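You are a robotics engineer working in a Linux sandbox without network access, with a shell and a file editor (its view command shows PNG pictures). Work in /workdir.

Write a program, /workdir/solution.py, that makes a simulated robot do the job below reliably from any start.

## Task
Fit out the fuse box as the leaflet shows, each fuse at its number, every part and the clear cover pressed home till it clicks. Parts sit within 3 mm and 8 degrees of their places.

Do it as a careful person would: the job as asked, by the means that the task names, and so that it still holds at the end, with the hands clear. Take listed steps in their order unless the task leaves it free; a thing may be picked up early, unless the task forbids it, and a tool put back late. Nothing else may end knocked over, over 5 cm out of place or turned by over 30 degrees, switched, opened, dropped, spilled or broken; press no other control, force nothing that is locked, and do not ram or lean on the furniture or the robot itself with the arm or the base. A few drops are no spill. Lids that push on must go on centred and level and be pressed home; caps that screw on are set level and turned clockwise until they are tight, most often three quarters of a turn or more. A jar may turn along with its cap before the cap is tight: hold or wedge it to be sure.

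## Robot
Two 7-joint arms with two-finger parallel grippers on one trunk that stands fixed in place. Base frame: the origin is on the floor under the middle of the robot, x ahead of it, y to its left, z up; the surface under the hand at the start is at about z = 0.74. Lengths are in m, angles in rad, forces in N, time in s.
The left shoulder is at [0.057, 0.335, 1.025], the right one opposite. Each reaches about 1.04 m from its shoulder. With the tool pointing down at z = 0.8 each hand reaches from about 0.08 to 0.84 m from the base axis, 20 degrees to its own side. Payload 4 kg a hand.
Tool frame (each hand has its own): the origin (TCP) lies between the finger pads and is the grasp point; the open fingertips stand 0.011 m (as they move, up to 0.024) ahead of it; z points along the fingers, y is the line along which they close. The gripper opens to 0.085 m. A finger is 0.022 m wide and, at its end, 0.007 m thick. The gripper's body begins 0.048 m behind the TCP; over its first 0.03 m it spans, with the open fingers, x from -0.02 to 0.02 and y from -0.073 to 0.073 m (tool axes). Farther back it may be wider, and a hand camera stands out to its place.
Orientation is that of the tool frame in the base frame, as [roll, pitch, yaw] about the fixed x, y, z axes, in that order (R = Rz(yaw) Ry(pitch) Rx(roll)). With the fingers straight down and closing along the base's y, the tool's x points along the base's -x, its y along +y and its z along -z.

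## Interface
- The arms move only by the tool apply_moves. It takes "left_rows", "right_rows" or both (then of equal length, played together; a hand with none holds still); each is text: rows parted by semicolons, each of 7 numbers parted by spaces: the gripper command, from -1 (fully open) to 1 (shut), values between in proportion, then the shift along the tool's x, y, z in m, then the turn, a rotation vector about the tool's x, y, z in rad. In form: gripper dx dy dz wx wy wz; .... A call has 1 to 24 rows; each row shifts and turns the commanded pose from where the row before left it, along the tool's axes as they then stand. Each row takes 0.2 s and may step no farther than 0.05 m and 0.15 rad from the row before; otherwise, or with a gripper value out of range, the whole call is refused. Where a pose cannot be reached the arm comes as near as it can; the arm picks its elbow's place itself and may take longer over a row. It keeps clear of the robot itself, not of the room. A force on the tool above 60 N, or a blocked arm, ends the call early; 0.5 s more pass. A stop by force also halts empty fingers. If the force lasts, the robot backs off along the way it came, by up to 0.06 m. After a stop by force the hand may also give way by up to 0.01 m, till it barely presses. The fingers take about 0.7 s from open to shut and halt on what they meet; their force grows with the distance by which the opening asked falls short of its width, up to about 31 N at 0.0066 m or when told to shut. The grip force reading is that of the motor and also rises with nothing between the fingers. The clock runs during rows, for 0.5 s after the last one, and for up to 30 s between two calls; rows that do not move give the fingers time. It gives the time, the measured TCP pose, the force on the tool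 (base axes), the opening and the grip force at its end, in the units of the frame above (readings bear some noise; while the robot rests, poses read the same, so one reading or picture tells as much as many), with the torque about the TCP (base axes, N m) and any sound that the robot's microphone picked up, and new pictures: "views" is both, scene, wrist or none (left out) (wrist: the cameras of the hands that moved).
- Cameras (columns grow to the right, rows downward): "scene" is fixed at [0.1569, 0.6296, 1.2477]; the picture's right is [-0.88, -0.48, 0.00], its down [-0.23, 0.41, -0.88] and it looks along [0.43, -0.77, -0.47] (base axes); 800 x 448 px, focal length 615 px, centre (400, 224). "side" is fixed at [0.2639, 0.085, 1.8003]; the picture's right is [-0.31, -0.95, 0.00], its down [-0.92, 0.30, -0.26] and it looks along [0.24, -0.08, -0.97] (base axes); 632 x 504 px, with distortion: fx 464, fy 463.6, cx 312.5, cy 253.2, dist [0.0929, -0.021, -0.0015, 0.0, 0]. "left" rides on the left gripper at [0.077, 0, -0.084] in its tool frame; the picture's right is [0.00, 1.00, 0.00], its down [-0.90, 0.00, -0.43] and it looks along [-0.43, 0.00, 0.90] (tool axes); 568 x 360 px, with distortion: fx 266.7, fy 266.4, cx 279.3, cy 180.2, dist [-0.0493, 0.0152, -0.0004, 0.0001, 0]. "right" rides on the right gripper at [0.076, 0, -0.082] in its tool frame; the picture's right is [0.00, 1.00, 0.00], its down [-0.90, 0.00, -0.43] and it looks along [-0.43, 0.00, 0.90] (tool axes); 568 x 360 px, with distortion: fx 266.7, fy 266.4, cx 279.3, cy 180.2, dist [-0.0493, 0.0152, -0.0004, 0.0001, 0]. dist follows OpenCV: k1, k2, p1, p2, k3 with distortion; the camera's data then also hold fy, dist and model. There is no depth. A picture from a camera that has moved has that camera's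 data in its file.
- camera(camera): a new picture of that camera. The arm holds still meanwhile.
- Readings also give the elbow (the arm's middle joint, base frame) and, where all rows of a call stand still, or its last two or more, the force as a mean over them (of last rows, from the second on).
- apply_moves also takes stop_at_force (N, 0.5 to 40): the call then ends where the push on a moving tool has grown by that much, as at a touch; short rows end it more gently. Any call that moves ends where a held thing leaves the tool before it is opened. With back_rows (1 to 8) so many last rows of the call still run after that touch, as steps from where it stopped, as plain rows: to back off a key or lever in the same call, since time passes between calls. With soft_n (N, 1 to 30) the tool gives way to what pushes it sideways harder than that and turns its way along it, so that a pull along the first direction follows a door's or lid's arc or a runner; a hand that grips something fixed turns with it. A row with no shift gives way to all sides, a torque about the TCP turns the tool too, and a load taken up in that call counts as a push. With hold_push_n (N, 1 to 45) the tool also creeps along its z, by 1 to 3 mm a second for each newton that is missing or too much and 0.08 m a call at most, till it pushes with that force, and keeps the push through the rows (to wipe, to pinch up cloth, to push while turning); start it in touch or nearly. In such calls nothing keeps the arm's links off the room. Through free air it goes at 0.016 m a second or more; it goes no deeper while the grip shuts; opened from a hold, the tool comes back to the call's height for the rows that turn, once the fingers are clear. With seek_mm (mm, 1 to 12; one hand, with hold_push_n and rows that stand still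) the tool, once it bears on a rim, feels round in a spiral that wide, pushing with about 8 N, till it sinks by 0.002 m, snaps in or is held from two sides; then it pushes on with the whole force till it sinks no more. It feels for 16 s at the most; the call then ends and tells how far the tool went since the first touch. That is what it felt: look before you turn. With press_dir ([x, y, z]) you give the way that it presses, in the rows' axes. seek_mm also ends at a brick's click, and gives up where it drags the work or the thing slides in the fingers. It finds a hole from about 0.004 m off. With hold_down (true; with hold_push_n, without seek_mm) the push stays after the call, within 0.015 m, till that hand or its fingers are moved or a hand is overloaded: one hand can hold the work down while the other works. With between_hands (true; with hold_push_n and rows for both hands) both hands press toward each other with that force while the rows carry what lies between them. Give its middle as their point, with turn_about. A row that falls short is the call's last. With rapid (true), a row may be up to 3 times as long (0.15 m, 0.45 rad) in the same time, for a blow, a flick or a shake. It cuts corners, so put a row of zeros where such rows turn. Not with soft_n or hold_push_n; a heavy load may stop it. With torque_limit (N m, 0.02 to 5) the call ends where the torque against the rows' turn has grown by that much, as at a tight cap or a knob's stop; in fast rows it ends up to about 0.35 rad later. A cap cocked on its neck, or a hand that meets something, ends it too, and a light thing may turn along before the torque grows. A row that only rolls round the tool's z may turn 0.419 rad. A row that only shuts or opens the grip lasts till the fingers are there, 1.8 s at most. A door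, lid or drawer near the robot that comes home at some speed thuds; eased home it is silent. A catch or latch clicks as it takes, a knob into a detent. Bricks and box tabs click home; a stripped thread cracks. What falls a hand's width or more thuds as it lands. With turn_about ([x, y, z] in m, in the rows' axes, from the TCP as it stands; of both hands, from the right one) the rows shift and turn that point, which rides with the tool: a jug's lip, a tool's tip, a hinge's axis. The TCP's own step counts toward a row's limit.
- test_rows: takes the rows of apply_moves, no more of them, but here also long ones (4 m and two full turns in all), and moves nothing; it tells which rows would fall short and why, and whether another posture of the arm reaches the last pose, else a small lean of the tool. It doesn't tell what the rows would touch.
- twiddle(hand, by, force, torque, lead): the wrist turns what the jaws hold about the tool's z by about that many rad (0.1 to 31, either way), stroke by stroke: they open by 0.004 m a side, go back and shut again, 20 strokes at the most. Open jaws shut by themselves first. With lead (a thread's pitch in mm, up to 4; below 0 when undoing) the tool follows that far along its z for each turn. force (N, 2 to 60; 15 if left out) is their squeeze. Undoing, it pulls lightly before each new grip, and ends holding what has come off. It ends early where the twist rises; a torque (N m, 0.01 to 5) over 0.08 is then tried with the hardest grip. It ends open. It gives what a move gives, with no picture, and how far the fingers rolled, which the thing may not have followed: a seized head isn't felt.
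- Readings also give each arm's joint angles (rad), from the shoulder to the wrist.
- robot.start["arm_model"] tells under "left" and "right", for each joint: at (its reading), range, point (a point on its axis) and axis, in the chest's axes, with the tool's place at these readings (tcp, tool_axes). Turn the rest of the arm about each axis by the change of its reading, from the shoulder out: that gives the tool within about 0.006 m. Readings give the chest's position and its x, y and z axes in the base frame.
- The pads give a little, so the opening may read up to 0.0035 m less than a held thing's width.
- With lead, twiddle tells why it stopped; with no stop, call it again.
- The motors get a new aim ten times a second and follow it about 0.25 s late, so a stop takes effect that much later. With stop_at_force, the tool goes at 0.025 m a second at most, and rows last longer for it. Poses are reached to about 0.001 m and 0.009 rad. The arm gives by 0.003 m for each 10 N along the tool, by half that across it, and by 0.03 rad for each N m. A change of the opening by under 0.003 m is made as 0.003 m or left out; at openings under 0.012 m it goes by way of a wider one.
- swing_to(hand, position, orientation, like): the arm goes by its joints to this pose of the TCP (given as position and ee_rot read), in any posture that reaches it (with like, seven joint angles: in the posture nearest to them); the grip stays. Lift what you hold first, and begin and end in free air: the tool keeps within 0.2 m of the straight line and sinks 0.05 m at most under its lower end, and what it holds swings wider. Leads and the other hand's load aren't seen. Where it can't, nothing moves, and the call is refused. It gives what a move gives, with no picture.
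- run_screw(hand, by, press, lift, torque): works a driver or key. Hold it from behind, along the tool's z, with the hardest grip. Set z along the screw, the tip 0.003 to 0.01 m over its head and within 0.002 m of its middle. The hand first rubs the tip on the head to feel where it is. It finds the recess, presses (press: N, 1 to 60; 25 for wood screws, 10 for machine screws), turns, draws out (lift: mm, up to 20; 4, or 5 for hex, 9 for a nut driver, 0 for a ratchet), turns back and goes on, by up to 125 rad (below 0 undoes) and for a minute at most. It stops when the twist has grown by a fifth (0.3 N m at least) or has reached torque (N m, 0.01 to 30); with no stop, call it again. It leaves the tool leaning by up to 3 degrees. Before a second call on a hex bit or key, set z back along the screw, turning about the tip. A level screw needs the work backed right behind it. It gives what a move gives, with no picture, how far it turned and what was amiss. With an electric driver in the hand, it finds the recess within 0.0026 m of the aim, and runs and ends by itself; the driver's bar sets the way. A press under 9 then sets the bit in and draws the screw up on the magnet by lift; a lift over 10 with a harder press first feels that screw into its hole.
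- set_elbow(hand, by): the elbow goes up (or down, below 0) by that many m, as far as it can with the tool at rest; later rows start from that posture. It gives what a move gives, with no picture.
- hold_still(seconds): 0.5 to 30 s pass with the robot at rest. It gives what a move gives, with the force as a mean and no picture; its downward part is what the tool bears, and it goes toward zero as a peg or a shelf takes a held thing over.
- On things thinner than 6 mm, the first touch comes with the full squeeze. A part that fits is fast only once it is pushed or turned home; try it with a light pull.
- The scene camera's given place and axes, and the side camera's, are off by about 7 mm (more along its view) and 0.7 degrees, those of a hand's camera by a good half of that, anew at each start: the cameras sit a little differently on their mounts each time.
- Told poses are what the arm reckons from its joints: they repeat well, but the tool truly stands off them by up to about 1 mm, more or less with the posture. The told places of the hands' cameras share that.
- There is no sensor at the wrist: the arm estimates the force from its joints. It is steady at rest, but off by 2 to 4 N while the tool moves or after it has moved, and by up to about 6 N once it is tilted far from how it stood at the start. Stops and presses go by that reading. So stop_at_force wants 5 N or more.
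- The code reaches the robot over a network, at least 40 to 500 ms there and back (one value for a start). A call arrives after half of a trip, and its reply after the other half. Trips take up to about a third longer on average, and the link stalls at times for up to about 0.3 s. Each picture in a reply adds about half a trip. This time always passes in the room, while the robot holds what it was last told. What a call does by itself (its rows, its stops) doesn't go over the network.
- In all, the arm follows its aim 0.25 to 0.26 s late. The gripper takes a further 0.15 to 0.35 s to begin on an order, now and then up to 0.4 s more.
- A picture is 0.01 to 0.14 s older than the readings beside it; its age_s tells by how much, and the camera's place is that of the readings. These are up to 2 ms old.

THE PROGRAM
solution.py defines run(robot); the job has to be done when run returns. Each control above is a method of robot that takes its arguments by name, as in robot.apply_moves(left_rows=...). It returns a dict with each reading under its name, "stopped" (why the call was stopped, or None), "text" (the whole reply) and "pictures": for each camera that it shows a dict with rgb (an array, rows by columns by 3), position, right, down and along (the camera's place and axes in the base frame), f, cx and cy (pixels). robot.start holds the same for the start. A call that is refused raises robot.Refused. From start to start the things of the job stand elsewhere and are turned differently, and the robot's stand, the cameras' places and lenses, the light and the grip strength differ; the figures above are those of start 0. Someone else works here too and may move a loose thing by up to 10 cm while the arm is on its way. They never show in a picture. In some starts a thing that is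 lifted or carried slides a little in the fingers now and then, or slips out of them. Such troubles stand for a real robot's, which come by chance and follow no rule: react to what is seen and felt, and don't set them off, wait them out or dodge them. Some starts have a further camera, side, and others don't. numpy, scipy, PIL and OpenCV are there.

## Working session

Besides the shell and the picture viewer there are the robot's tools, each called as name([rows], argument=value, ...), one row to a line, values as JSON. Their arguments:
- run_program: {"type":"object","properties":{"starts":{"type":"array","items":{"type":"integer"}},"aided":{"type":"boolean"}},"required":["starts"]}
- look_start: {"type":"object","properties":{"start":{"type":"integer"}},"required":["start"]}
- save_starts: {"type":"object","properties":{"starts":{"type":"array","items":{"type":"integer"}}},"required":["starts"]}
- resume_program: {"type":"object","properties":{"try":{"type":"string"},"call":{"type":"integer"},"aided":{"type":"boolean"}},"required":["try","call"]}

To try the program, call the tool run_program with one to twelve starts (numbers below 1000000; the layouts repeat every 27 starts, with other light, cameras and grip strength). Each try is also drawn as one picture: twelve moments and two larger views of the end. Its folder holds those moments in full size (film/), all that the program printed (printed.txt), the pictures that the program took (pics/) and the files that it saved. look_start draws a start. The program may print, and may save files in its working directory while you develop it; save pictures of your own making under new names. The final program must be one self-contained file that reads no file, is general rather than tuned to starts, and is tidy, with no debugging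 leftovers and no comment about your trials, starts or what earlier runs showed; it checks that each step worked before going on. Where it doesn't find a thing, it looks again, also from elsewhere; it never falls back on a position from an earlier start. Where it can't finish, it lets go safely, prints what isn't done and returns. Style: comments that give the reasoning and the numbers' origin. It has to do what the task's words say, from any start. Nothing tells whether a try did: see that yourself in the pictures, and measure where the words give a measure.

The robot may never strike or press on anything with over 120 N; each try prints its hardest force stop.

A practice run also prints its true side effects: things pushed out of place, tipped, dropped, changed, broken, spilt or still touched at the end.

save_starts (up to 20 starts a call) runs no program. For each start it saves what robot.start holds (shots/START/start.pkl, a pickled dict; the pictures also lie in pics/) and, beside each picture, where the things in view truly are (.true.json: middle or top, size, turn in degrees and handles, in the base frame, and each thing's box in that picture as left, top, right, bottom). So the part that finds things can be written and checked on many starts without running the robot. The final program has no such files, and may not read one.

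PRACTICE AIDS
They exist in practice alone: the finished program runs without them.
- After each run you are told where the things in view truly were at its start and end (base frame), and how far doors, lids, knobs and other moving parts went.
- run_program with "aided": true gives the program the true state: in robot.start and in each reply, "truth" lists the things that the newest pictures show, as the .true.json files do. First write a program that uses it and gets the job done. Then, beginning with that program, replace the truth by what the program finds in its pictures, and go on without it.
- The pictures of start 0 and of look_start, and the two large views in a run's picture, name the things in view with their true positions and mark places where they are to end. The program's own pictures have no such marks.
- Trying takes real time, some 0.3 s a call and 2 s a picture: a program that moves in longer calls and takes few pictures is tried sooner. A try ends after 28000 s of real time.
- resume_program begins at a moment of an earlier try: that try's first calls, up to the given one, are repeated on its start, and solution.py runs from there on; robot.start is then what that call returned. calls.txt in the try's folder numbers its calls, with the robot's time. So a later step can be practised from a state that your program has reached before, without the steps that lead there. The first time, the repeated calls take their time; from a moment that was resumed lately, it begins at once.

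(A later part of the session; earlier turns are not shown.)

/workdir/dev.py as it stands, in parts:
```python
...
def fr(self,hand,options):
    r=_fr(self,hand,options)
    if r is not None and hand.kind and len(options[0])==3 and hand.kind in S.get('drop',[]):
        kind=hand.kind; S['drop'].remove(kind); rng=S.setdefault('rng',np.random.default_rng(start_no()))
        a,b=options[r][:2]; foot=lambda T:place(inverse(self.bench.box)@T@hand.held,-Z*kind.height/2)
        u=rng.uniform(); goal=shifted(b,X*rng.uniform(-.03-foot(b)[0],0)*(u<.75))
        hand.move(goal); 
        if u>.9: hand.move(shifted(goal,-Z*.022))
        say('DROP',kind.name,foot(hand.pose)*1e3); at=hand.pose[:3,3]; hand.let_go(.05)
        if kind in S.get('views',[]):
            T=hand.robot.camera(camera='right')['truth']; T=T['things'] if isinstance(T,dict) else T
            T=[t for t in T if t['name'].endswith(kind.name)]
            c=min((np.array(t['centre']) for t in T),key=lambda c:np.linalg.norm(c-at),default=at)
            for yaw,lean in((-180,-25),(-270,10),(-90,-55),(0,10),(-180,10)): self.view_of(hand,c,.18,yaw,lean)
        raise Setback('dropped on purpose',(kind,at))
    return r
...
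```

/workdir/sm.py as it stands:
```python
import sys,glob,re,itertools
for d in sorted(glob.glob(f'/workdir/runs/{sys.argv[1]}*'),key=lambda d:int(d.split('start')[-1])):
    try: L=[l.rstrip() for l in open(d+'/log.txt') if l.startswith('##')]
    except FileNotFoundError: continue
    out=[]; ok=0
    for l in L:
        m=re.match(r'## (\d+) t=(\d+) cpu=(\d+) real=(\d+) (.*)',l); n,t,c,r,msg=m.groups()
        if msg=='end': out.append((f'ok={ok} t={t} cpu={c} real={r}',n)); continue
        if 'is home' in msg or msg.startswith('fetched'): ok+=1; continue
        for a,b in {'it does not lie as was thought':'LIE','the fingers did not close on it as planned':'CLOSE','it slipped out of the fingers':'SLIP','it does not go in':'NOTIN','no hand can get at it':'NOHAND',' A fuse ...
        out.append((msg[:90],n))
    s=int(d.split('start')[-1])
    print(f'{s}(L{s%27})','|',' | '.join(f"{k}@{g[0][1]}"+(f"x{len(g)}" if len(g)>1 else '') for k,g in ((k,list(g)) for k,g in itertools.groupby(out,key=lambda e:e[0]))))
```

run_program(starts=[81,84,86,92,93,94,96,97,98,99,100,102], aided=true)

```text
start 81: the program ran to its end; ended at 3003 s after 1894 calls; force stops 0; side effects: none; picture: runs/035_start81/film.png
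truly, at the start (base frame, m): green thirty amp fuse middle [0.756, 0.234, 0.743], turned 56.0 degrees; blue fifteen amp fuse middle [0.583, 0.177, 0.743], turned 93.0 degrees; red ten amp fuse middle [0.741, 0.06, 0.743], turned 106.0 degrees; orange five amp fuse middle [0.42, 0.156, 0.743], turned -147.0 degrees; yellow twenty amp fuse middle [0.471, 0.11, 0.743], turned 118.0 degrees; red ten amp fuse middle [0.677, 0.249, 0.743], turned -59.0 degrees; purple three amp fuse middle [0.72, 0.149, 0.743], turned -118.0 degrees; blue fifteen amp fuse middle [0.7, 0.206, 0.743], turned 154.0 degrees; black relay middle [0.464, -0.447, 0.747], turned 179.0 degrees; white relay middle [0.721, -0.059, 0.747], turned -70.0 degrees; white relay middle [0.604, -0.62, 0.747], turned 140.0 degrees; black relay middle [0.808, -0.41, 0.747], turned 4.0 degrees; round flasher middle [0.424, -0.183, 0.754], turned -113.0 degrees; brown diode middle [0.658, -0.603, 0.745], turned -16.0 degrees; blue igniter middle [0.699, -0.345, 0.752], turned 26.0 degrees; clear fuse cover middle [0.824, 0.155, 0.753], turned 166.0 degrees
truly, at the end (base frame, m): green thirty amp fuse middle [0.547, -0.012, 0.775], turned -90.0 degrees; blue fifteen amp fuse middle [0.547, -0.028, 0.775], turned 90.0 degrees; red ten amp fuse middle [0.547, -0.044, 0.775], turned -90.0 degrees; orange five amp fuse middle [0.547, -0.06, 0.775], turned -90.0 degrees; yellow twenty amp fuse middle [0.547, -0.076, 0.775], turned -90.0 degrees; red ten amp fuse middle [0.547, -0.092, 0.775], turned -90.0 degrees; purple three amp fuse middle [0.548, -0.108, 0.775], turned -90.0 degrees; blue fifteen amp fuse middle [0.548, -0.124, 0.775], turned -90.0 degrees; black relay middle [0.615, -0.012, 0.781],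 turned 90.0 degrees; white relay middle [0.615, -0.084, 0.781], turned -90.0 degrees; white relay middle [0.615, -0.048, 0.782], turned -90.0 degrees; black relay middle [0.615, -0.12, 0.781], turned -90.0 degrees; round flasher middle [0.577, -0.158, 0.778], turned 73.0 degrees; brown diode middle [0.547, -0.166, 0.778], turned 90.0 degrees; blue igniter middle [0.583, -0.214, 0.79], turned -90.0 degrees; clear fuse cover middle [0.824, 0.155, 0.753], turned 166.0 degrees
^^^^^^^^^^^^^^^^^^^^^^^^^^^^^^^^^^^^^^
  File "/workdir/core.py", line 254, in order
    self.read(getattr(self.robot, control)(**arguments))
              ~~~~~~~~~~~~~~~~~~~~~~~~~~~~^^^^^^^^^^^^^
  File "/workdir/dev.py", line 28, in call
    if S['clock']>S.get('cap',2600): raise RuntimeError('time cap')
                                     ^^^^^^^^^^^^^^^^^^^^^^^^^^^^^^
RuntimeError: time cap

start 84: the program ran to its end; ended at 3001 s after 2120 calls; force stops 0; side effects: none; picture: runs/035_start84/film.png
truly, at the start (base frame, m): green thirty amp fuse middle [0.676, 0.176, 0.743], turned 150.0 degrees; blue fifteen amp fuse middle [0.351, -0.015, 0.743], turned 74.0 degrees; red ten amp fuse middle [0.713, 0.013, 0.743], turned -174.0 degrees; orange five amp fuse middle [0.451, 0.184, 0.743], turned 83.0 degrees; yellow twenty amp fuse middle [0.427, -0.064, 0.743], turned 28.0 degrees; red ten amp fuse middle [0.452, 0.081, 0.743], turned 178.0 degrees; purple three amp fuse middle [0.458, 0.005, 0.743], turned 50.0 degrees; blue fifteen amp fuse middle [0.464, 0.14, 0.743], turned -88.0 degrees; black relay middle [0.504, -0.357, 0.747], turned -46.0 degrees; white relay middle [0.696, -0.159, 0.747], turned -106.0 degrees; white relay middle [0.622, -0.355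, 0.747], turned 46.0 degrees; black relay middle [0.706, -0.296, 0.747], turned 178.0 degrees; round flasher middle [0.588, -0.495, 0.754], turned 167.0 degrees; brown diode middle [0.415, -0.429, 0.745], turned -77.0 degrees; blue igniter middle [0.618, -0.667, 0.752], turned -148.0 degrees; clear fuse cover middle [0.736, 0.089, 0.753], turned 21.0 degrees
truly, at the end (base frame, m): green thirty amp fuse middle [0.547, -0.062, 0.775], turned -90.0 degrees; blue fifteen amp fuse middle [0.548, -0.078, 0.775], turned -90.0 degrees; red ten amp fuse middle [0.584, -0.097, 0.774], turned -87.0 degrees; orange five amp fuse middle [0.546, -0.11, 0.775], turned 90.0 degrees; yellow twenty amp fuse middle [0.548, -0.126, 0.775], turned -90.0 degrees; red ten amp fuse middle [0.547, -0.094, 0.775], turned -90.0 degrees; purple three amp fuse middle [0.458, 0.005, 0.743], turned 50.0 degrees; blue fifteen amp fuse middle [0.464, 0.14, 0.743], turned -88.0 degrees; black relay middle [0.615, -0.17, 0.781], turned -90.0 degrees; white relay middle [0.615, -0.098, 0.781], turned -90.0 degrees; white relay middle [0.615, -0.134, 0.782], turned 90.0 degrees; black relay middle [0.615, -0.062, 0.781], turned 90.0 degrees; round flasher middle [0.391, -0.007, 0.761], turned -68.0 degrees; brown diode middle [0.547, -0.216, 0.778], turned 90.0 degrees; blue igniter middle [0.377, 0.068, 0.767], turned -179.0 degrees; clear fuse cover middle [0.736, 0.092, 0.753], turned 19.0 degrees
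^^^^^^^^^^^^^^^^^^^^^^^^^^^^^^^^^^^^^^
  File "/workdir/core.py", line 254, in order
    self.read(getattr(self.robot, control)(**arguments))
              ~~~~~~~~~~~~~~~~~~~~~~~~~~~~^^^^^^^^^^^^^
  File "/workdir/dev.py", line 28, in call
    if S['clock']>S.get('cap',2600): raise RuntimeError('time cap')
                                     ^^^^^^^^^^^^^^^^^^^^^^^^^^^^^^
RuntimeError: time cap

start 86: the program ran to its end; ended at 3001 s after 2277 calls; force stops 0; side effects: fb relay2 on the floor; picture: runs/035_start86/film.png
truly, at the start (base frame, m): green thirty amp fuse middle [0.788, 0.214, 0.743], turned 172.0 degrees; blue fifteen amp fuse middle [0.578, 0.26, 0.757], turned -90.0 degrees; red ten amp fuse middle [0.516, 0.131, 0.743], turned -135.0 degrees; orange five amp fuse middle [0.613, 0.379, 0.743], turned 50.0 degrees; yellow twenty amp fuse middle [0.5, 0.069, 0.743], turned 18.0 degrees; red ten amp fuse middle [0.516, 0.307, 0.743], turned 161.0 degrees; purple three amp fuse middle [0.638, 0.272, 0.743], turned 11.0 degrees; blue fifteen amp fuse middle [0.732, 0.251, 0.743], turned 147.0 degrees; black relay middle [0.468, -0.178, 0.747], turned 104.0 degrees; white relay middle [0.63, -0.233, 0.747], turned -105.0 degrees; white relay middle [0.509, -0.314, 0.747], turned -93.0 degrees; black relay middle [0.523, -0.111, 0.747], turned -46.0 degrees; round flasher middle [0.511, -0.027, 0.754], turned -14.0 degrees; brown diode middle [0.51, -0.252, 0.745], turned -35.0 degrees; blue igniter middle [0.809, -0.366, 0.752], turned -41.0 degrees; clear fuse cover middle [0.751, 0.102, 0.753], turned -94.0 degrees
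truly, at the end (base frame, m): green thirty amp fuse middle [0.597, 0.088, 0.775], turned 90.0 degrees; blue fifteen amp fuse middle [0.597, -0.024, 0.775], turned 90.0 degrees; red ten amp fuse middle [0.597, 0.056, 0.775], turned -90.0 degrees; orange five amp fuse middle [0.597, 0.04, 0.775], turned -90.0 degrees; yellow twenty amp fuse middle [0.597, 0.024, 0.775], turned -90.0 degrees; red ten amp fuse middle [0.597, 0.008, 0.775], turned 90.0 degrees; purple three amp fuse middle [0.597, -0.008, 0.775], turned -90.0 degrees; blue fifteen amp fuse middle [0.597, 0.072, 0.775], turned 90.0 degrees; black relay middle [0.665, -0.02, 0.781], turned -90.0 degrees; white relay middle [0.665, 0.052, 0.781], turned -90.0 degrees; white relay middle [0.038, -0.692, 0.011], turned -89.0 degrees; black relay middle [0.665, 0.088, 0.781], turned -90.0 degrees; round flasher middle [0.665, -0.062, 0.786], turned 93.0 degrees; brown diode middle [0.596, -0.066, 0.778], turned 90.0 degrees; blue igniter middle [0.633, -0.114, 0.79], turned 90.0 degrees; clear fuse cover middle [0.597, 0.032, 0.778], turned -90.0 degrees
^^^^^^^^^^^^^^^^^^^^^^^^^^^^^^^^^^^^^^
  File "/workdir/core.py", line 254, in order
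    self.read(getattr(self.robot, control)(**arguments))
              ~~~~~~~~~~~~~~~~~~~~~~~~~~~~^^^^^^^^^^^^^
  File "/workdir/dev.py", line 28, in call
    if S['clock']>S.get('cap',2600): raise RuntimeError('time cap')
                                     ^^^^^^^^^^^^^^^^^^^^^^^^^^^^^^
RuntimeError: time cap

start 92: the program ran to its end; ended at 3004 s after 2091 calls; force stops 0; side effects: none; picture: runs/035_start92/film.png
truly, at the start (base frame, m): green thirty amp fuse middle [0.452, 0.23, 0.743], turned 134.0 degrees; blue fifteen amp fuse middle [0.528, 0.31, 0.757], turned -90.0 degrees; red ten amp fuse middle [0.719, 0.164, 0.743], turned -32.0 degrees; orange five amp fuse middle [0.493, 0.396, 0.743], turned -177.0 degrees; yellow twenty amp fuse middle [0.538, 0.225, 0.746], turned -90.0 degrees; red ten amp fuse middle [0.485, 0.334, 0.743], turned 92.0 degrees; purple three amp fuse middle [0.628, 0.31, 0.757], turned -90.0 degrees; blue fifteen amp fuse middle [0.657, 0.396, 0.743], turned -112.0 degrees; black relay middle [0.71, -0.457, 0.747], turned 119.0 degrees; white relay middle [0.427, -0.123, 0.747], turned 68.0 degrees; white relay middle [0.691, -0.07, 0.747], turned -66.0 degrees; black relay middle [0.731, -0.132, 0.747], turned -133.0 degrees; round flasher middle [0.612, -0.164, 0.757], turned 93.0 degrees; brown diode middle [0.482, -0.059, 0.745], turned 152.0 degrees; blue igniter middle [0.725, -0.229, 0.752], turned -72.0 degrees; clear fuse cover middle [0.723, 0.343, 0.753], turned -106.0 degrees
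truly, at the end (base frame, m): green thirty amp fuse middle [0.547, 0.138, 0.775], turned 90.0 degrees; blue fifteen amp fuse middle [0.547, 0.122, 0.775], turned -90.0 degrees; red ten amp fuse middle [0.548, 0.058, 0.775], turned 90.0 degrees; orange five amp fuse middle [0.547, 0.09, 0.775], turned -90.0 degrees; yellow twenty amp fuse middle [0.547, 0.074, 0.775], turned -90.0 degrees; red ten amp fuse middle [0.548, 0.106, 0.775], turned -90.0 degrees; purple three amp fuse middle [0.337, -0.034, 0.743], turned -71.0 degrees; blue fifteen amp fuse middle [0.657, 0.396, 0.743], turned -112.0 degrees; black relay middle [0.615, 0.03, 0.781], turned -90.0 degrees; white relay middle [0.427, -0.123, 0.747], turned 68.0 degrees; white relay middle [0.359, 0.06, 0.751], turned 162.0 degrees; black relay middle [0.615, 0.138, 0.781], turned -90.0 degrees; round flasher middle [0.384, 0.066, 0.754], turned 165.0 degrees; brown diode middle [0.547, -0.016, 0.778], turned 90.0 degrees; blue igniter middle [0.583, -0.064, 0.79], turned 90.0 degrees; clear fuse cover middle [0.723, 0.343, 0.753], turned -106.0 degrees
~^^^^^^^^^^^^^^^^^^^^^^^^^^^^^^^^^^^^^
  File "/workdir/core.py", line 254, in order
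    self.read(getattr(self.robot, control)(**arguments))
              ~~~~~~~~~~~~~~~~~~~~~~~~~~~~^^^^^^^^^^^^^
  File "/workdir/dev.py", line 28, in call
    if S['clock']>S.get('cap',2600): raise RuntimeError('time cap')
                                     ^^^^^^^^^^^^^^^^^^^^^^^^^^^^^^
RuntimeError: time cap

start 93: the program ran to its end; ended at 1877 s after 1931 calls; force stops 2, the hardest at 60 N; side effects: fb relay3 is still touched; pressed on wiring bench with the arm or base; picture: runs/035_start93/film.png
truly, at the start (base frame, m): green thirty amp fuse middle [0.716, 0.214, 0.743], turned -25.0 degrees; blue fifteen amp fuse middle [0.422, 0.118, 0.743], turned -127.0 degrees; red ten amp fuse middle [0.672, 0.121, 0.743], turned 125.0 degrees; orange five amp fuse middle [0.442, 0.297, 0.743], turned -70.0 degrees; yellow twenty amp fuse middle [0.461, 0.072, 0.743], turned 105.0 degrees; red ten amp fuse middle [0.591, 0.098, 0.743], turned -14.0 degrees; purple three amp fuse middle [0.628, 0.16, 0.757], turned -90.0 degrees; blue fifteen amp fuse middle [0.64, 0.281, 0.746], turned 90.0 degrees; black relay middle [0.407, -0.251, 0.747], turned 170.0 degrees; white relay middle [0.46, -0.048, 0.747], turned 159.0 degrees; white relay middle [0.396, -0.325, 0.747], turned 51.0 degrees; black relay middle [0.701, -0.425, 0.747], turned -21.0 degrees; round flasher middle [0.711, -0.329, 0.754], turned -115.0 degrees; brown diode middle [0.468, -0.317, 0.745], turned -54.0 degrees; blue igniter middle [0.824, -0.437, 0.752], turned -18.0 degrees; clear fuse cover middle [0.726, 0.089, 0.753], turned -92.0 degrees
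truly, at the end (base frame, m): green thirty amp fuse middle [0.716, 0.214, 0.743], turned -25.0 degrees; blue fifteen amp fuse middle [0.547, -0.124, 0.775], turned -90.0 degrees; red ten amp fuse middle [0.672, 0.121, 0.743], turned 125.0 degrees; orange five amp fuse middle [0.442, 0.297, 0.743], turned -70.0 degrees; yellow twenty amp fuse middle [0.461, 0.072, 0.743], turned 105.0 degrees; red ten amp fuse middle [0.591, 0.098, 0.743], turned -14.0 degrees; purple three amp fuse middle [0.628, 0.16, 0.757], turned -90.0 degrees; blue fifteen amp fuse middle [0.64, 0.281, 0.746], turned 90.0 degrees; black relay middle [0.611, -0.012, 0.787], turned -90.0 degrees; white relay middle [0.46, -0.048, 0.747], turned 159.0 degrees; white relay middle [0.381, -0.268, 0.747], turned 61.0 degrees; black relay middle [0.326, -0.041, 0.951], turned -161.0 degrees; round flasher middle [0.711, -0.329, 0.754], turned -115.0 degrees; brown diode middle [0.468, -0.317, 0.745], turned -54.0 degrees; blue igniter middle [0.824, -0.437, 0.752], turned -18.0 degrees; clear fuse cover middle [0.726, 0.089, 0.753], turned -92.0 degrees

start 94: the program ran to its end; ended at 688 s after 453 calls; force stops 0; side effects: none; picture: runs/035_start94/film.png
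truly, at the start (base frame, m): green thirty amp fuse middle [0.491, 0.216, 0.743], turned 173.0 degrees; blue fifteen amp fuse middle [0.361, 0.15, 0.743], turned -86.0 degrees; red ten amp fuse middle [0.628, 0.22, 0.757], turned -90.0 degrees; orange five amp fuse middle [0.527, 0.434, 0.743], turned -60.0 degrees; yellow twenty amp fuse middle [0.677, 0.212, 0.743], turned -159.0 degrees; red ten amp fuse middle [0.414, 0.332, 0.743], turned -148.0 degrees; purple three amp fuse middle [0.662, 0.294, 0.743], turned 8.0 degrees; blue fifteen amp fuse middle [0.66, 0.451, 0.743], turned 109.0 degrees; black relay middle [0.514, -0.511, 0.747], turned -47.0 degrees; white relay middle [0.677, 0.022, 0.747], turned 58.0 degrees; white relay middle [0.34, -0.311, 0.747], turned 90.0 degrees; black relay middle [0.644, -0.521, 0.747], turned -4.0 degrees; round flasher middle [0.709, -0.073, 0.754], turned -90.0 degrees; brown diode middle [0.574, -0.175, 0.745], turned -150.0 degrees; blue igniter middle [0.443, -0.141, 0.752], turned -27.0 degrees; clear fuse cover middle [0.816, 0.28, 0.753], turned 177.0 degrees
truly, at the end (base frame, m): green thirty amp fuse middle [0.491, 0.216, 0.743], turned 173.0 degrees; blue fifteen amp fuse middle [0.361, 0.15, 0.743], turned -86.0 degrees; red ten amp fuse middle [0.628, 0.22, 0.757], turned -90.0 degrees; orange five amp fuse middle [0.527, 0.434, 0.743], turned -60.0 degrees; yellow twenty amp fuse middle [0.677, 0.212, 0.743], turned -159.0 degrees; red ten amp fuse middle [0.414, 0.332, 0.743], turned -148.0 degrees; purple three amp fuse middle [0.662, 0.294, 0.743], turned 8.0 degrees; blue fifteen amp fuse middle [0.66, 0.451, 0.743], turned 109.0 degrees; black relay middle [0.573, 0.065, 0.774], turned -179.0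 degrees; white relay middle [0.521, 0.051, 0.781], turned -90.0 degrees; white relay middle [0.539, 0.087, 0.783], turned -176.0 degrees; black relay middle [0.615, 0.088, 0.781], turned -90.0 degrees; round flasher middle [0.709, -0.073, 0.754], turned -90.0 degrees; brown diode middle [0.574, -0.175, 0.745], turned -150.0 degrees; blue igniter middle [0.443, -0.141, 0.752], turned -27.0 degrees; clear fuse cover middle [0.816, 0.28, 0.753], turned 177.0 degrees
[middle[:2], 1], -Z[None]).min()
                ~~~~~~~~~~~~~~~~~~~~~~~~~~~~~~~~~~~~~~~~~~~~~~~~~~~^^
    return umr_minimum(a, axis, None, out, keepdims, initial, where)
ValueError: zero-size array to reduction operation minimum which has no identity

start 96: the program ran to its end; ended at 2401 s after 1735 calls; force stops 0; side effects: none; picture: runs/035_start96/film.png
truly, at the start (base frame, m): green thirty amp fuse middle [0.667, 0.322, 0.749], turned -176.0 degrees; blue fifteen amp fuse middle [0.487, 0.182, 0.743], turned 143.0 degrees; red ten amp fuse middle [0.628, 0.119, 0.743], turned -47.0 degrees; orange five amp fuse middle [0.64, 0.376, 0.743], turned -108.0 degrees; yellow twenty amp fuse middle [0.546, 0.14, 0.743], turned -153.0 degrees; red ten amp fuse middle [0.36, 0.195, 0.743], turned 147.0 degrees; purple three amp fuse middle [0.639, 0.211, 0.743], turned 58.0 degrees; blue fifteen amp fuse middle [0.754, 0.293, 0.743], turned -30.0 degrees; black relay middle [0.45, -0.217, 0.747], turned -44.0 degrees; white relay middle [0.746, -0.182, 0.747], turned -97.0 degrees; white relay middle [0.4, -0.359, 0.747], turned 121.0 degrees; black relay middle [0.492, -0.062, 0.747], turned 5.0 degrees; round flasher middle [0.506, 0.041, 0.754], turned -127.0 degrees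; brown diode middle [0.593, -0.257, 0.749], turned 70.0 degrees; blue igniter middle [0.477, -0.391, 0.752], turned -84.0 degrees; clear fuse cover middle [0.737, 0.162, 0.753], turned 64.0 degrees
truly, at the end (base frame, m): green thirty amp fuse middle [0.597, 0.038, 0.775], turned -90.0 degrees; blue fifteen amp fuse middle [0.597, 0.022, 0.775], turned -90.0 degrees; red ten amp fuse middle [0.598, 0.006, 0.775], turned -90.0 degrees; orange five amp fuse middle [0.597, -0.01, 0.775], turned -90.0 degrees; yellow twenty amp fuse middle [0.597, -0.026, 0.775], turned 90.0 degrees; red ten amp fuse middle [0.596, -0.042, 0.775], turned -90.0 degrees; purple three amp fuse middle [0.598, -0.058, 0.775], turned 90.0 degrees; blue fifteen amp fuse middle [0.597, -0.074, 0.775], turned -90.0 degrees; black relay middle [0.665, 0.038, 0.782], turned -90.0 degrees; white relay middle [0.665, 0.002, 0.781], turned -90.0 degrees; white relay middle [0.665, -0.034, 0.781], turned -90.0 degrees; black relay middle [0.665, -0.07, 0.781], turned 90.0 degrees; round flasher middle [0.665, -0.112, 0.786], turned -89.0 degrees; brown diode middle [0.597, -0.116, 0.778], turned 90.0 degrees; blue igniter middle [0.633, -0.164, 0.79], turned -90.0 degrees; clear fuse cover middle [0.597, -0.018, 0.779], turned -90.0 degrees
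/workdir/core.py:774: RuntimeWarning: invalid value encountered in multiply
  return shifted(rest, Z * (floor - bearing.moved(rest).corners()[:, 2].min()))
/workdir/core.py:39: RuntimeWarning: invalid value encountered in matmul
  return frame(by) @ pose
  r = _umath_linalg.det(a, signature=signature)
alg/_linalg.py", line 1862, in svd
    u, s, vh = gufunc(a, signature=signature)
               ~~~~~~^^^^^^^^^^^^^^^^^^^^^^^^
    raise LinAlgError("SVD did not converge")
numpy.linalg.LinAlgError: SVD did not converge

start 97: the program ran to its end; ended at 3000 s after 1777 calls; force stops 0; side effects: fb fuse3 is still touched; picture: runs/035_start97/film.png
truly, at the start (base frame, m): green thirty amp fuse middle [0.631, 0.217, 0.743], turned -156.0 degrees; blue fifteen amp fuse middle [0.489, 0.066, 0.743], turned -58.0 degrees; red ten amp fuse middle [0.519, -0.023, 0.743], turned 8.0 degrees; orange five amp fuse middle [0.404, 0.239, 0.743], turned 137.0 degrees; yellow twenty amp fuse middle [0.578, 0.12, 0.757], turned -90.0 degrees; red ten amp fuse middle [0.39, 0.195, 0.743], turned 22.0 degrees; purple three amp fuse middle [0.648, 0.18, 0.743], turned 61.0 degrees; blue fifteen amp fuse middle [0.741, 0.321, 0.743], turned 119.0 degrees; black relay middle [0.437, -0.298, 0.747], turned 14.0 degrees; white relay middle [0.521, -0.135, 0.747], turned -56.0 degrees; white relay middle [0.515, -0.526, 0.747], turned 13.0 degrees; black relay middle [0.72, -0.334, 0.747], turned 24.0 degrees; round flasher middle [0.731, -0.505, 0.754], turned 97.0 degrees; brown diode middle [0.596, -0.604, 0.745], turned -91.0 degrees; blue igniter middle [0.469, -0.238, 0.752], turned 76.0 degrees; clear fuse cover middle [0.731, 0.163, 0.753], turned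 -94.0 degrees
truly, at the end (base frame, m): green thirty amp fuse middle [0.597, -0.012, 0.775], turned -90.0 degrees; blue fifteen amp fuse middle [0.409, 0.082, 0.743], turned -91.0 degrees; red ten amp fuse middle [0.6, -0.046, 0.775], turned -81.0 degrees; orange five amp fuse middle [0.596, -0.062, 0.784], turned -91.0 degrees; yellow twenty amp fuse middle [0.578, 0.12, 0.757], turned -90.0 degrees; red ten amp fuse middle [0.411, 0.022, 0.743], turned -107.0 degrees; purple three amp fuse middle [0.648, 0.18, 0.743], turned 61.0 degrees; blue fifteen amp fuse middle [0.741, 0.321, 0.743], turned 119.0 degrees; black relay middle [0.629, -0.007, 0.78], turned -91.0 degrees; white relay middle [0.665, -0.084, 0.781], turned 90.0 degrees; white relay middle [0.515, -0.526, 0.747], turned 13.0 degrees; black relay middle [0.665, -0.012, 0.781], turned -90.0 degrees; round flasher middle [0.665, -0.162, 0.786], turned 87.0 degrees; brown diode middle [0.596, -0.166, 0.778], turned -90.0 degrees; blue igniter middle [0.633, -0.214, 0.79], turned -90.0 degrees; clear fuse cover middle [0.731, 0.163, 0.753], turned -94.0 degrees
^^^^^^^^^^^^^^^^^^^^^^^^^^^^^^^^^^^^^^
  File "/workdir/core.py", line 254, in order
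    self.read(getattr(self.robot, control)(**arguments))
              ~~~~~~~~~~~~~~~~~~~~~~~~~~~~^^^^^^^^^^^^^
  File "/workdir/dev.py", line 28, in call
    if S['clock']>S.get('cap',2600): raise RuntimeError('time cap')
                                     ^^^^^^^^^^^^^^^^^^^^^^^^^^^^^^
RuntimeError: time cap

start 98: the program ran to its end; ended at 3002 s after 1769 calls; force stops 0; side effects: fb fuse7 is still touched; picture: runs/035_start98/film.png
truly, at the start (base frame, m): green thirty amp fuse middle [0.628, 0.2, 0.757], turned -90.0 degrees; blue fifteen amp fuse middle [0.569, 0.17, 0.743], turned 136.0 degrees; red ten amp fuse middle [0.705, 0.151, 0.743], turned -12.0 degrees; orange five amp fuse middle [0.415, 0.307, 0.743], turned -112.0 degrees; yellow twenty amp fuse middle [0.449, 0.076, 0.743], turned 29.0 degrees; red ten amp fuse middle [0.461, 0.163, 0.743], turned 97.0 degrees; purple three amp fuse middle [0.628, 0.16, 0.757], turned -90.0 degrees; blue fifteen amp fuse middle [0.697, 0.194, 0.743], turned -156.0 degrees; black relay middle [0.469, -0.06, 0.747], turned -112.0 degrees; white relay middle [0.445, -0.454, 0.747], turned -30.0 degrees; white relay middle [0.686, -0.223, 0.747], turned 97.0 degrees; black relay middle [0.366, -0.515, 0.747], turned -142.0 degrees; round flasher middle [0.727, -0.392, 0.754], turned 138.0 degrees; brown diode middle [0.435, -0.158, 0.745], turned -122.0 degrees; blue igniter middle [0.576, -0.351, 0.752], turned -4.0 degrees; clear fuse cover middle [0.845, 0.157, 0.753], turned 34.0 degrees
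truly, at the end (base frame, m): green thirty amp fuse middle [0.546, -0.012, 0.775], turned 90.0 degrees; blue fifteen amp fuse middle [0.548, -0.027, 0.776], turned -90.0 degrees; red ten amp fuse middle [0.548, -0.037, 0.779], turned 90.0 degrees; orange five amp fuse middle [0.547, -0.06, 0.775], turned 90.0 degrees; yellow twenty amp fuse middle [0.546, -0.076, 0.775], turned -90.0 degrees; red ten amp fuse middle [0.396, 0.125, 0.743], turned -90.0 degrees; purple three amp fuse middle [0.397, 0.024, 0.743], turned -88.0 degrees; blue fifteen amp fuse middle [0.437, -0.123, 0.81], turned -90.0 degrees; black relay middle [0.615, -0.12, 0.781], turned -90.0 degrees; white relay middle [0.615, -0.084, 0.782], turned -90.0 degrees; white relay middle [0.615, -0.048, 0.781], turned 90.0 degrees; black relay middle [0.615, -0.012, 0.781], turned -90.0 degrees; round flasher middle [0.615, -0.162, 0.786], turned -93.0 degrees; brown diode middle [0.547, -0.166, 0.778], turned 90.0 degrees; blue igniter middle [0.583, -0.214, 0.79], turned -90.0 degrees; clear fuse cover middle [0.845, 0.157, 0.753], turned 34.0 degrees
^^^^^^^^^^^^^^^^^^^^^^^^^^^^^^^^^^^^^^
  File "/workdir/core.py", line 254, in order
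    self.read(getattr(self.robot, control)(**arguments))
              ~~~~~~~~~~~~~~~~~~~~~~~~~~~~^^^^^^^^^^^^^
  File "/workdir/dev.py", line 28, in call
    if S['clock']>S.get('cap',2600): raise RuntimeError('time cap')
                                     ^^^^^^^^^^^^^^^^^^^^^^^^^^^^^^
RuntimeError: time cap

start 99: the program ran to its end; ended at 3001 s after 1712 calls; force stops 0; side effects: none; picture: runs/035_start99/film.png
truly, at the start (base frame, m): green thirty amp fuse middle [0.636, 0.177, 0.743], turned 178.0 degrees; blue fifteen amp fuse middle [0.439, 0.105, 0.743], turned -70.0 degrees; red ten amp fuse middle [0.705, 0.123, 0.743], turned 73.0 degrees; orange five amp fuse middle [0.457, 0.153, 0.743], turned -9.0 degrees; yellow twenty amp fuse middle [0.445, -0.008, 0.743], turned 68.0 degrees; red ten amp fuse middle [0.578, 0.25, 0.757], turned -90.0 degrees; purple three amp fuse middle [0.525, 0.172, 0.743], turned -152.0 degrees; blue fifteen amp fuse middle [0.678, 0.29, 0.757], turned -90.0 degrees; black relay middle [0.595, -0.565, 0.747], turned 175.0 degrees; white relay middle [0.761, -0.129, 0.747], turned 143.0 degrees; white relay middle [0.794, -0.316, 0.747], turned -173.0 degrees; black relay middle [0.583, -0.247, 0.747], turned -147.0 degrees; round flasher middle [0.518, 0.011, 0.754], turned 33.0 degrees; brown diode middle [0.724, -0.309, 0.745], turned -87.0 degrees; blue igniter middle [0.464, -0.15, 0.752], turned 18.0 degrees; clear fuse cover middle [0.771, 0.067, 0.753], turned -107.0 degrees
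truly, at the end (base frame, m): green thirty amp fuse middle [0.636, 0.177, 0.743], turned 178.0 degrees; blue fifteen amp fuse middle [0.439, 0.105, 0.743], turned -70.0 degrees; red ten amp fuse middle [0.705, 0.123, 0.743], turned 73.0 degrees; orange five amp fuse middle [0.457, 0.153, 0.743], turned -9.0 degrees; yellow twenty amp fuse middle [0.445, -0.008, 0.743], turned 68.0 degrees; red ten amp fuse middle [0.578, 0.25, 0.757], turned -90.0 degrees; purple three amp fuse middle [0.525, 0.172, 0.743], turned -152.0 degrees; blue fifteen amp fuse middle [0.678, 0.29, 0.757], turned -90.0 degrees; black relay middle [0.665, 0.038, 0.781], turned -90.0 degrees; white relay middle [0.665, 0.002, 0.782], turned -90.0 degrees; white relay middle [0.665, -0.034, 0.781], turned -90.0 degrees; black relay middle [0.623, 0.038, 0.781], turned -91.0 degrees; round flasher middle [0.665, -0.112, 0.786], turned -86.0 degrees; brown diode middle [0.724, -0.309, 0.745], turned -87.0 degrees; blue igniter middle [0.407, -0.102, 0.767], turned 180.0 degrees; clear fuse cover middle [0.771, 0.067, 0.753], turned -107.0 degrees
^^^^^^^^^^^^^^^^^^^^^^^^^^^^^^^^^^^^^^
  File "/workdir/core.py", line 254, in order
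    self.read(getattr(self.robot, control)(**arguments))
              ~~~~~~~~~~~~~~~~~~~~~~~~~~~~^^^^^^^^^^^^^
  File "/workdir/dev.py", line 28, in call
    if S['clock']>S.get('cap',2600): raise RuntimeError('time cap')
                                     ^^^^^^^^^^^^^^^^^^^^^^^^^^^^^^
RuntimeError: time cap

start 100: the program ran to its end; ended at 2883 s after 1781 calls; force stops 0; side effects: none; picture: runs/035_start100/film.png
truly, at the start (base frame, m): green thirty amp fuse middle [0.689, 0.324, 0.743], turned 105.0 degrees; blue fifteen amp fuse middle [0.528, 0.26, 0.757], turned -90.0 degrees; red ten amp fuse middle [0.702, 0.161, 0.743], turned 66.0 degrees; orange five amp fuse middle [0.356, 0.303, 0.743], turned -172.0 degrees; yellow twenty amp fuse middle [0.372, 0.087, 0.743], turned -118.0 degrees; red ten amp fuse middle [0.41, 0.235, 0.743], turned 140.0 degrees; purple three amp fuse middle [0.687, 0.245, 0.743], turned 62.0 degrees; blue fifteen amp fuse middle [0.679, 0.378, 0.743], turned 161.0 degrees; black relay middle [0.593, -0.295, 0.747], turned 91.0 degrees; white relay middle [0.448, -0.277, 0.747], turned 177.0 degrees; white relay middle [0.735, -0.213, 0.747], turned 77.0 degrees; black relay middle [0.433, -0.414, 0.747], turned -64.0 degrees; round flasher middle [0.349, -0.316, 0.754], turned 61.0 degrees; brown diode middle [0.377, -0.081, 0.745], turned -172.0 degrees; blue igniter middle [0.775, -0.303, 0.752], turned -174.0 degrees; clear fuse cover middle [0.787, 0.278, 0.753], turned -161.0 degrees
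truly, at the end (base frame, m): green thirty amp fuse middle [0.548, 0.088, 0.775], turned -90.0 degrees; blue fifteen amp fuse middle [0.548, 0.072, 0.775], turned 90.0 degrees; red ten amp fuse middle [0.547, 0.056, 0.775], turned -90.0 degrees; orange five amp fuse middle [0.547, 0.04, 0.775], turned 90.0 degrees; yellow twenty amp fuse middle [0.547, 0.024, 0.775], turned -90.0 degrees; red ten amp fuse middle [0.546, 0.008, 0.775], turned -90.0 degrees; purple three amp fuse middle [0.401, 0.06, 0.743], turned -93.0 degrees; blue fifteen amp fuse middle [0.546, -0.024, 0.775], turned -90.0 degrees; black relay middle [0.615, -0.02, 0.782], turned -90.0 degrees; white relay middle [0.615, 0.016, 0.782], turned -90.0 degrees; white relay middle [0.615, 0.052, 0.782], turned 90.0 degrees; black relay middle [0.615, 0.088, 0.782], turned -90.0 degrees; round flasher middle [0.615, -0.062, 0.786], turned 86.0 degrees; brown diode middle [0.546, -0.066, 0.778], turned 90.0 degrees; blue igniter middle [0.583, -0.114, 0.79], turned -90.0 degrees; clear fuse cover middle [0.547, 0.032, 0.779], turned 90.0 degrees
/workdir/core.py:774: RuntimeWarning: invalid value encountered in multiply
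  return shifted(rest, Z * (floor - bearing.moved(rest).corners()[:, 2].min()))
/workdir/core.py:39: RuntimeWarning: invalid value encountered in matmul
  return frame(by) @ pose
  r = _umath_linalg.det(a, signature=signature)
alg/_linalg.py", line 1862, in svd
    u, s, vh = gufunc(a, signature=signature)
               ~~~~~~^^^^^^^^^^^^^^^^^^^^^^^^
    raise LinAlgError("SVD did not converge")
numpy.linalg.LinAlgError: SVD did not converge

start 102: the program ran to its end; ended at 3000 s after 2101 calls; force stops 0; side effects: fb fuse5 is still touched; picture: runs/035_start102/film.png
truly, at the start (base frame, m): green thirty amp fuse middle [0.628, 0.25, 0.757], turned -90.0 degrees; blue fifteen amp fuse middle [0.391, 0.224, 0.743], turned -26.0 degrees; red ten amp fuse middle [0.702, 0.124, 0.743], turned 167.0 degrees; orange five amp fuse middle [0.583, 0.387, 0.743], turned 153.0 degrees; yellow twenty amp fuse middle [0.593, 0.142, 0.743], turned -28.0 degrees; red ten amp fuse middle [0.418, 0.285, 0.743], turned -119.0 degrees; purple three amp fuse middle [0.628, 0.21, 0.757], turned -90.0 degrees; blue fifteen amp fuse middle [0.675, 0.275, 0.743], turned 161.0 degrees; black relay middle [0.582, -0.262, 0.747], turned 79.0 degrees; white relay middle [0.424, -0.151, 0.747], turned -48.0 degrees; white relay middle [0.513, -0.258, 0.747], turned -11.0 degrees; black relay middle [0.698, -0.305, 0.747], turned 96.0 degrees; round flasher middle [0.721, -0.097, 0.754], turned -95.0 degrees; brown diode middle [0.374, -0.413, 0.745], turned -149.0 degrees; blue igniter middle [0.609, -0.503, 0.755], turned -90.0 degrees; clear fuse cover middle [0.825, 0.23, 0.753], turned 162.0 degrees
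truly, at the end (base frame, m): green thirty amp fuse middle [0.547, 0.038, 0.775], turned 90.0 degrees; blue fifteen amp fuse middle [0.593, 0.011, 0.774], turned 1.0 degrees; red ten amp fuse middle [0.547, 0.006, 0.775], turned -90.0 degrees; orange five amp fuse middle [0.547, -0.01, 0.775], turned 90.0 degrees; yellow twenty amp fuse middle [0.547, -0.026, 0.775], turned -90.0 degrees; red ten amp fuse middle [0.427, -0.023, 0.804], turned -57.0 degrees; purple three amp fuse middle [0.628, 0.21, 0.757], turned -90.0 degrees; blue fifteen amp fuse middle [0.675, 0.275, 0.743], turned 161.0 degrees; black relay middle [0.576, 0.016, 0.771], turned -88.0 degrees; white relay middle [0.615, -0.034, 0.781], turned -90.0 degrees; white relay middle [0.615, 0.002, 0.781], turned -90.0 degrees; black relay middle [0.615, 0.038, 0.781], turned -90.0 degrees; round flasher middle [0.577, -0.079, 0.778], turned -43.0 degrees; brown diode middle [0.546, -0.116, 0.778], turned 90.0 degrees; blue igniter middle [0.583, -0.164, 0.79], turned 90.0 degrees; clear fuse cover middle [0.825, 0.23, 0.753], turned 162.0 degrees
^^^^^^^^^^^^^^^^^^^^^^^^^^^^^^^^^^^^^^
  File "/workdir/core.py", line 254, in order
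    self.read(getattr(self.robot, control)(**arguments))
              ~~~~~~~~~~~~~~~~~~~~~~~~~~~~^^^^^^^^^^^^^
  File "/workdir/dev.py", line 28, in call
    if S['clock']>S.get('cap',2600): raise RuntimeError('time cap')
                                     ^^^^^^^^^^^^^^^^^^^^^^^^^^^^^^
RuntimeError: time cap
```

```bash
cd /workdir && python sm.py 035 | sed -e 's/dropped on purpose/dp/g' | cut -c1-2600
```

```text
81(L0) | black relay: SLIP@143 | DROP black relay [-9.2 55.6 39.5]@179 | black relay: dp@204 | DROP white relay [68.  20.5 17.9]@315 | white relay: dp@317 | white relay: LIE@369 | white relay: the right arm refused: it found no way there; nothing moved@405 | white relay: LIE@417 | white relay: the right arm refused: it found no way there; nothing moved@449 | white relay: LIE@524 | DROP flasher [ 19.7 -94.7  41.5]@680 | flasher: dp@682 | igniter: LIE@966 | diode: NOTIN@1050 | DROP blue 15 [-27.5  40.1  35.8]@1180 | blue 15: dp@1182 | DROP blue 15 [-29.2  39.5  36.8]@1220 | blue 15: dp@1222 | blue 15: SLIP@1283 | yellow 20: SLIP@1491 | DROP yellow 20 [-0.4 -8.3 14.3]@1532 | yellow 20: dp@1534 | yellow 20: SLIP@1565 | red 10: the right arm refused: it found no way there; nothing moved@1624 | blue 15: NOTIN@1786x2 | Traceback (most recent call last):@1894 | ok=14 t=3002 cpu=166 real=4886@1894
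84(L3) | DROP black relay [59.  55.1 38.6]@142 | black relay: dp@155 | white relay: LIE@244x2 | black relay: SLIP@416 | flasher: SLIP@525 | igniter: LIE@808 | DROP igniter [  27.9 -146.6   47.9]@838 | igniter: dp@840 | igniter: LIE@902x7 | igniter: CLOSE@1045 | DROP diode [ -9.  -97.7  37.6]@1082 | diode: dp@1084 | diode: CLOSE@1127 | blue 15: SLIP@1267 | DROP blue 15 [-22.4  39.7  37.5]@1317 | blue 15: dp@1319 | DROP red 10 [-5.6 23.9 36.7]@1422 | red 10: dp@1424 | DROP orange 5 [-18.7   7.7  36.3]@1512 | orange 5: dp@1514 | red 10: LIE@1632x6 | Traceback (most recent call last):@2120 | ok=10 t=3001 cpu=314 real=5170@2120
86(L5) | black relay: SLIP@133 | black relay: the right arm refused: it found no way there; nothing moved@175 | DROP black relay [-12.6  56.3  39.4]@197 | black relay: dp@223 | white relay: SLIP@363 | white relay: LIE@392 | white relay: the right arm refused: it found no way there; nothing moved@426 | white relay: SLIP@428 | DROP igniter [  -4.9 -146.1   48.3]@782 | igniter: dp@784 | igniter: NOTIN@858 | igniter: LIE@872 | DROP diode [ -6.5 -98.1  38.5]@949 | diode: dp@951 | diode: LIE@1008x3 | green 30: SLIP@1271 | DROP blue 15 [ 0.1 40.2 15. ]@1375 | blue 15: dp@1377 | DROP yellow 20 [-20.3  -9.3  35.8]@1586 | yellow 20: dp@1588 | red 10: SLIP@1703 | red 10: the right arm refused: it found no way there; nothing moved@1744x2 | DROP purple 3 [-21.6 -40.1  36.6]@1851 | purple 3: dp@1853 | purple 3: the right arm refused: it found no way there; nothing moved@1895x2 | blue 15: CLOSE@1984 | Traceback (most recent call last):@2277 | ok=15 t=3001 cpu=199 real=5101@2277
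92(L11) | DROP black relay [-23.4  55.5  38.5]@152 | black relay: dp@164 | white relay: SLIP@245 | white relay: LIE@271x19 | DROP flasher [  1.9 -94.1  41.1]@817 | flasher: dp@819 | flasher: MET@970x3 | flasher: CLOSE@1042 | flasher: LIE@1060x2 | flasher: CLOSE@1117 | flasher: LIE@1139 | flasher: MET@1166 | igniter: LIE@1194 | DROP igniter [  26.4 -147.1   47.5]@1226 | igniter: dp@1228 | DROP green 30 [-30.   54.8  37.1]@1379 | green 30: dp@1381 | DROP red 10 [-29.   23.6  36.4]@1569 | red 10: dp@1571 | red 10: SLIP@1587 | DROP orange 5 [-23.2   7.7  37. ]@1701 | orange 5: dp@1703 | orange 5: CLOSE@1735x3 | purple 3: SLIP@2065 | Traceback (most recent call last):@2091 | ok=10 t=3004 cpu=312 real=4924@2091
93(L12) | DROP black relay [67.8 56.2 17.9]@145 | black relay: dp@170 | black relay: NOTIN@246 | black relay: the right row 4 (right hand): the arm was blocked (upper arm on something out@251 | black relay: the right row 2 (right hand): the arm was blocked (upper arm on something out@254 | black relay: the right row 1 (right hand): the arm was blocked; the commanded pose is now @258 | black relay: the right row 1 (right hand): the arm was blocked (upper arm on something out@262x2 | black relay: the right row 1 (right hand): the arm was blocked; the commanded pose is now @270 | black relay: the right row 1 (right hand): the arm was blocked (upper arm on something out@274x2 | white relay: the right row 1 (right hand): the arm was blocked (upper arm on something out@282 | white relay: the right row 1 (right hand): the arm was blocked; the commanded pose is now @285 | white relay: the right row 1 (right hand): the arm was blocked (upper arm on something out@289 | white relay: the right row 1 (right hand): the arm was blocked; the commanded pose is now @293 | white relay: the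 right row 1 (right hand): the arm was blocked (upper arm on something out@297x2 | white relay: the right row 1 (right hand): the arm was blocked; the commanded pose is now @305 | white relay: the right row 1 (right hand): the arm was blocked (upper arm on something out@309x3 | white relay: the right row 2 (right hand): the arm was blocked (upper arm on something out@321 | white relay: the right arm refused: it found no way there; nothing moved@326x9 | black relay: the right arm refused: it found no way there; nothing moved@371x10 | flasher: the right arm refused: it found no way there; nothing moved@421x10 | igniter: the right arm refused: it found no way there; nothing moved@471x10 | diode: the right arm refused: it found no way there; nothing moved@521x10 | green 30: the right arm refused: it found no way there; nothing moved@571x10 | blue 15: the right arm refused: it found no way there; nothing moved@621x10 | red 10: the right row 1 (right hand): the arm was blocked; the commanded pose is now the m@665 | red 10: the right arm refused: it found no way there; nothing moved@669x9 | orange 5: the right arm refused: it found no way there; nothing moved@708x10 | yellow 20: the right arm refused: it found no way there; nothing moved@751 | yellow 20: the right row 1 (right hand): the arm was blocked; the commanded pose is now th@756 | yellow 20: the right row 1 (right hand): the arm was blocked (upper arm on something outsi@759x6 | yellow 20: the right row 1 (right hand): the arm was blocked
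94(L13) | DROP black relay [46.7 56.5 39.1]@161 | black relay: dp@187 | DROP white relay [-26.2  19.1  38.6]@327 | white relay: dp@329 | DROP white relay [-4.  21.1 39.6]@376 | white relay: dp@378 | Traceback (most recent call last):@453 | ok=1 t=688 cpu=93 real=1144@453
96(L15) | DROP black relay [41.7 55.  38.3]@148 | black relay: dp@169 | white relay: LIE@265x2 | black relay: LIE@382x2 | igniter: LIE@596 | DROP diode [-14.1 -97.1  39.7]@687 | diode: dp@689 | green 30: CLOSE@785 | DROP blue 15 [-9.8 40.1 36.9]@893 | blue 15: dp@895 | DROP blue 15 [-1.9 39.2 37.3]@957 | blue 15: dp@959 | red 10: NOTIN@1098 | DROP yellow 20 [ 0.3 -8.5 15.1]@1249 | yellow 20: dp@1251 | yellow 20: SLIP@1284 | red 10: SLIP@1365x2 | cover: SLIP@1616 | DROP cover [ 0.3 -0.4 44.7]@1668 | cover: dp@1670 | Traceback (most recent call last):@1735 | ok=15 t=2401 cpu=158 real=4308@1735
97(L16) | DROP black relay [12.2 55.3 39.5]@147 | black relay: dp@168 | black relay: NOTIN@247 | white relay: LIE@317 | white relay: the right arm refused: it found no way there; nothing moved@358 | white relay: LIE@370 | DROP white relay [65.3 19.9 38.7]@400 | white relay: dp@402 | white relay: the right arm refused: it found no way there; nothing moved@444 | white relay: LIE@456 | white relay: the right arm refused: it found no way there; nothing moved@492 | white relay: LIE@504 | white relay: the right arm refused: it found no way there; nothing moved@537 | white relay: LIE@549 | DROP diode [ -7.9 -97.7  38.8]@954 | diode: dp@956 | green 30: the right arm refused: it found no way there; nothing moved@1171 | blue 15: the right arm refused: it found no way there; nothing moved@1245 | DROP red 10 [-28.9  23.8  36.4]@1318 | red 10: dp@1320 | red 10: NOTIN@1395 | DROP orange 5 [-9.7  8.1 37.3]@1462 | orange 5: dp@1464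 | orange 5: NOTIN@1530x5 | Traceback (most recent call last):@1777 | ok=8 t=3000 cpu=176 real=5291@1777
98(L17) | DROP black relay [67.7 56.2 17.7]@146 | black relay: dp@173 | white relay: the right arm refused: it found no way there; nothing moved@291 | white relay: LIE@303 | DROP white relay [-1.8 19.7 38.8]@334 | white relay: dp@336 | white relay: LIE@437 | igniter: LIE@642 | DROP green 30 [-19.8  56.4  36.8]@794 | green 30: dp@796 | blue 15: the right arm refused: it found no way there; nothing moved@857 | DROP red 10 [-28.4  23.6  36.5]@945 | red 10: dp@947 | red 10: NOTIN@1023 | DROP orange 5 [-19.    7.9  36.4]@1125 | orange 5: dp@1127 | purple 3: NOTIN@1416 | blue 15: the right arm refused: it found no way there; nothing moved@1461 | blue 15: NOTIN@1529 | blue 15: it has shifted in the fingers@1577x5 | blue 15: LIE@1689 | blue 15: it has shifted in the fingers@1727 | Traceback (most recent call last):@1769 | ok=14 t=3002 cpu=138 real=5369@1769
99(L18) | DROP black relay [25.7 55.8 39.2]@146 | black relay: dp@166 | black relay: the right arm refused: it found no way there; nothing moved@361 | igniter: LIE@695 | DROP igniter [  34.  -147.6   48.2]@725 | igniter: dp@727 | igniter: it will not lie ready@861x7 | Traceback (most recent call last):@1712 | ok=4 t=3001 cpu=222 real=4395@1712
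100(L19) | DROP black relay [67.8 56.  39.3]@177 | black relay: dp@197 | white relay: SLIP@319 | white relay: LIE@349x2 | igniter: LIE@691 | DROP igniter [ -27.  -146.8   47.2]@724 | igniter: dp@726 | igniter: LIE@755 | green 30: SLIP@866 | DROP green 30 [ 0.1 56.2 15.8]@910 | green 30: dp@912 | blue 15: CLOSE@1047 | DROP red 10 [ 0.5 22.8 37.3]@1155 | red 10: dp@1157 | DROP orange 5 [-25.4   8.3  36.5]@1302 | orange 5: dp@1304 | blue 15: SLIP@1547 | blue 15: LIE@1566 | blue 15: NOTIN@1651 | DROP cover [-1.1  0.3 22. ]@1730 | cover: dp@1732 | Traceback (most recent call last):@1781 | ok=15 t=2883 cpu=157 real=4629@1781
102(L21) | DROP black relay [28.6 56.1 38.9]@158 | black relay: dp@185 | white relay: CLOSE@281 | white relay: LIE@324 | DROP white relay [68.1 20.2 38.3]@355 | white relay: dp@357 | white relay: LIE@417 | white relay: the right arm refused: it found no way there; nothing moved@452 | white relay: LIE@463 | DROP flasher [ 14.8 -94.   41.2]@849 | flasher: dp@851 | igniter: LIE@1157 | green 30: NOTIN@1337x2 | DROP blue 15 [-1.1 39.4 36.4]@1467 | blue 15: dp@1469 | blue 15: MET@1498x3 | blue 15: LIE@1555 | blue 15: MET@1574x5 | DROP orange 5 [ 0.   7.5 15.7]@1747 | orange 5: dp@1749 | orange 5: CLOSE@1781 | orange 5: MET@1807x5 | yellow 20: the right arm refused: it found no way there; nothing moved@2009 | red 10: the right arm refused: it found no way there; nothing moved@2067 | Traceback (most recent call last):@2101 | ok=9 t=3000 cpu=254 real=4830@2101
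```

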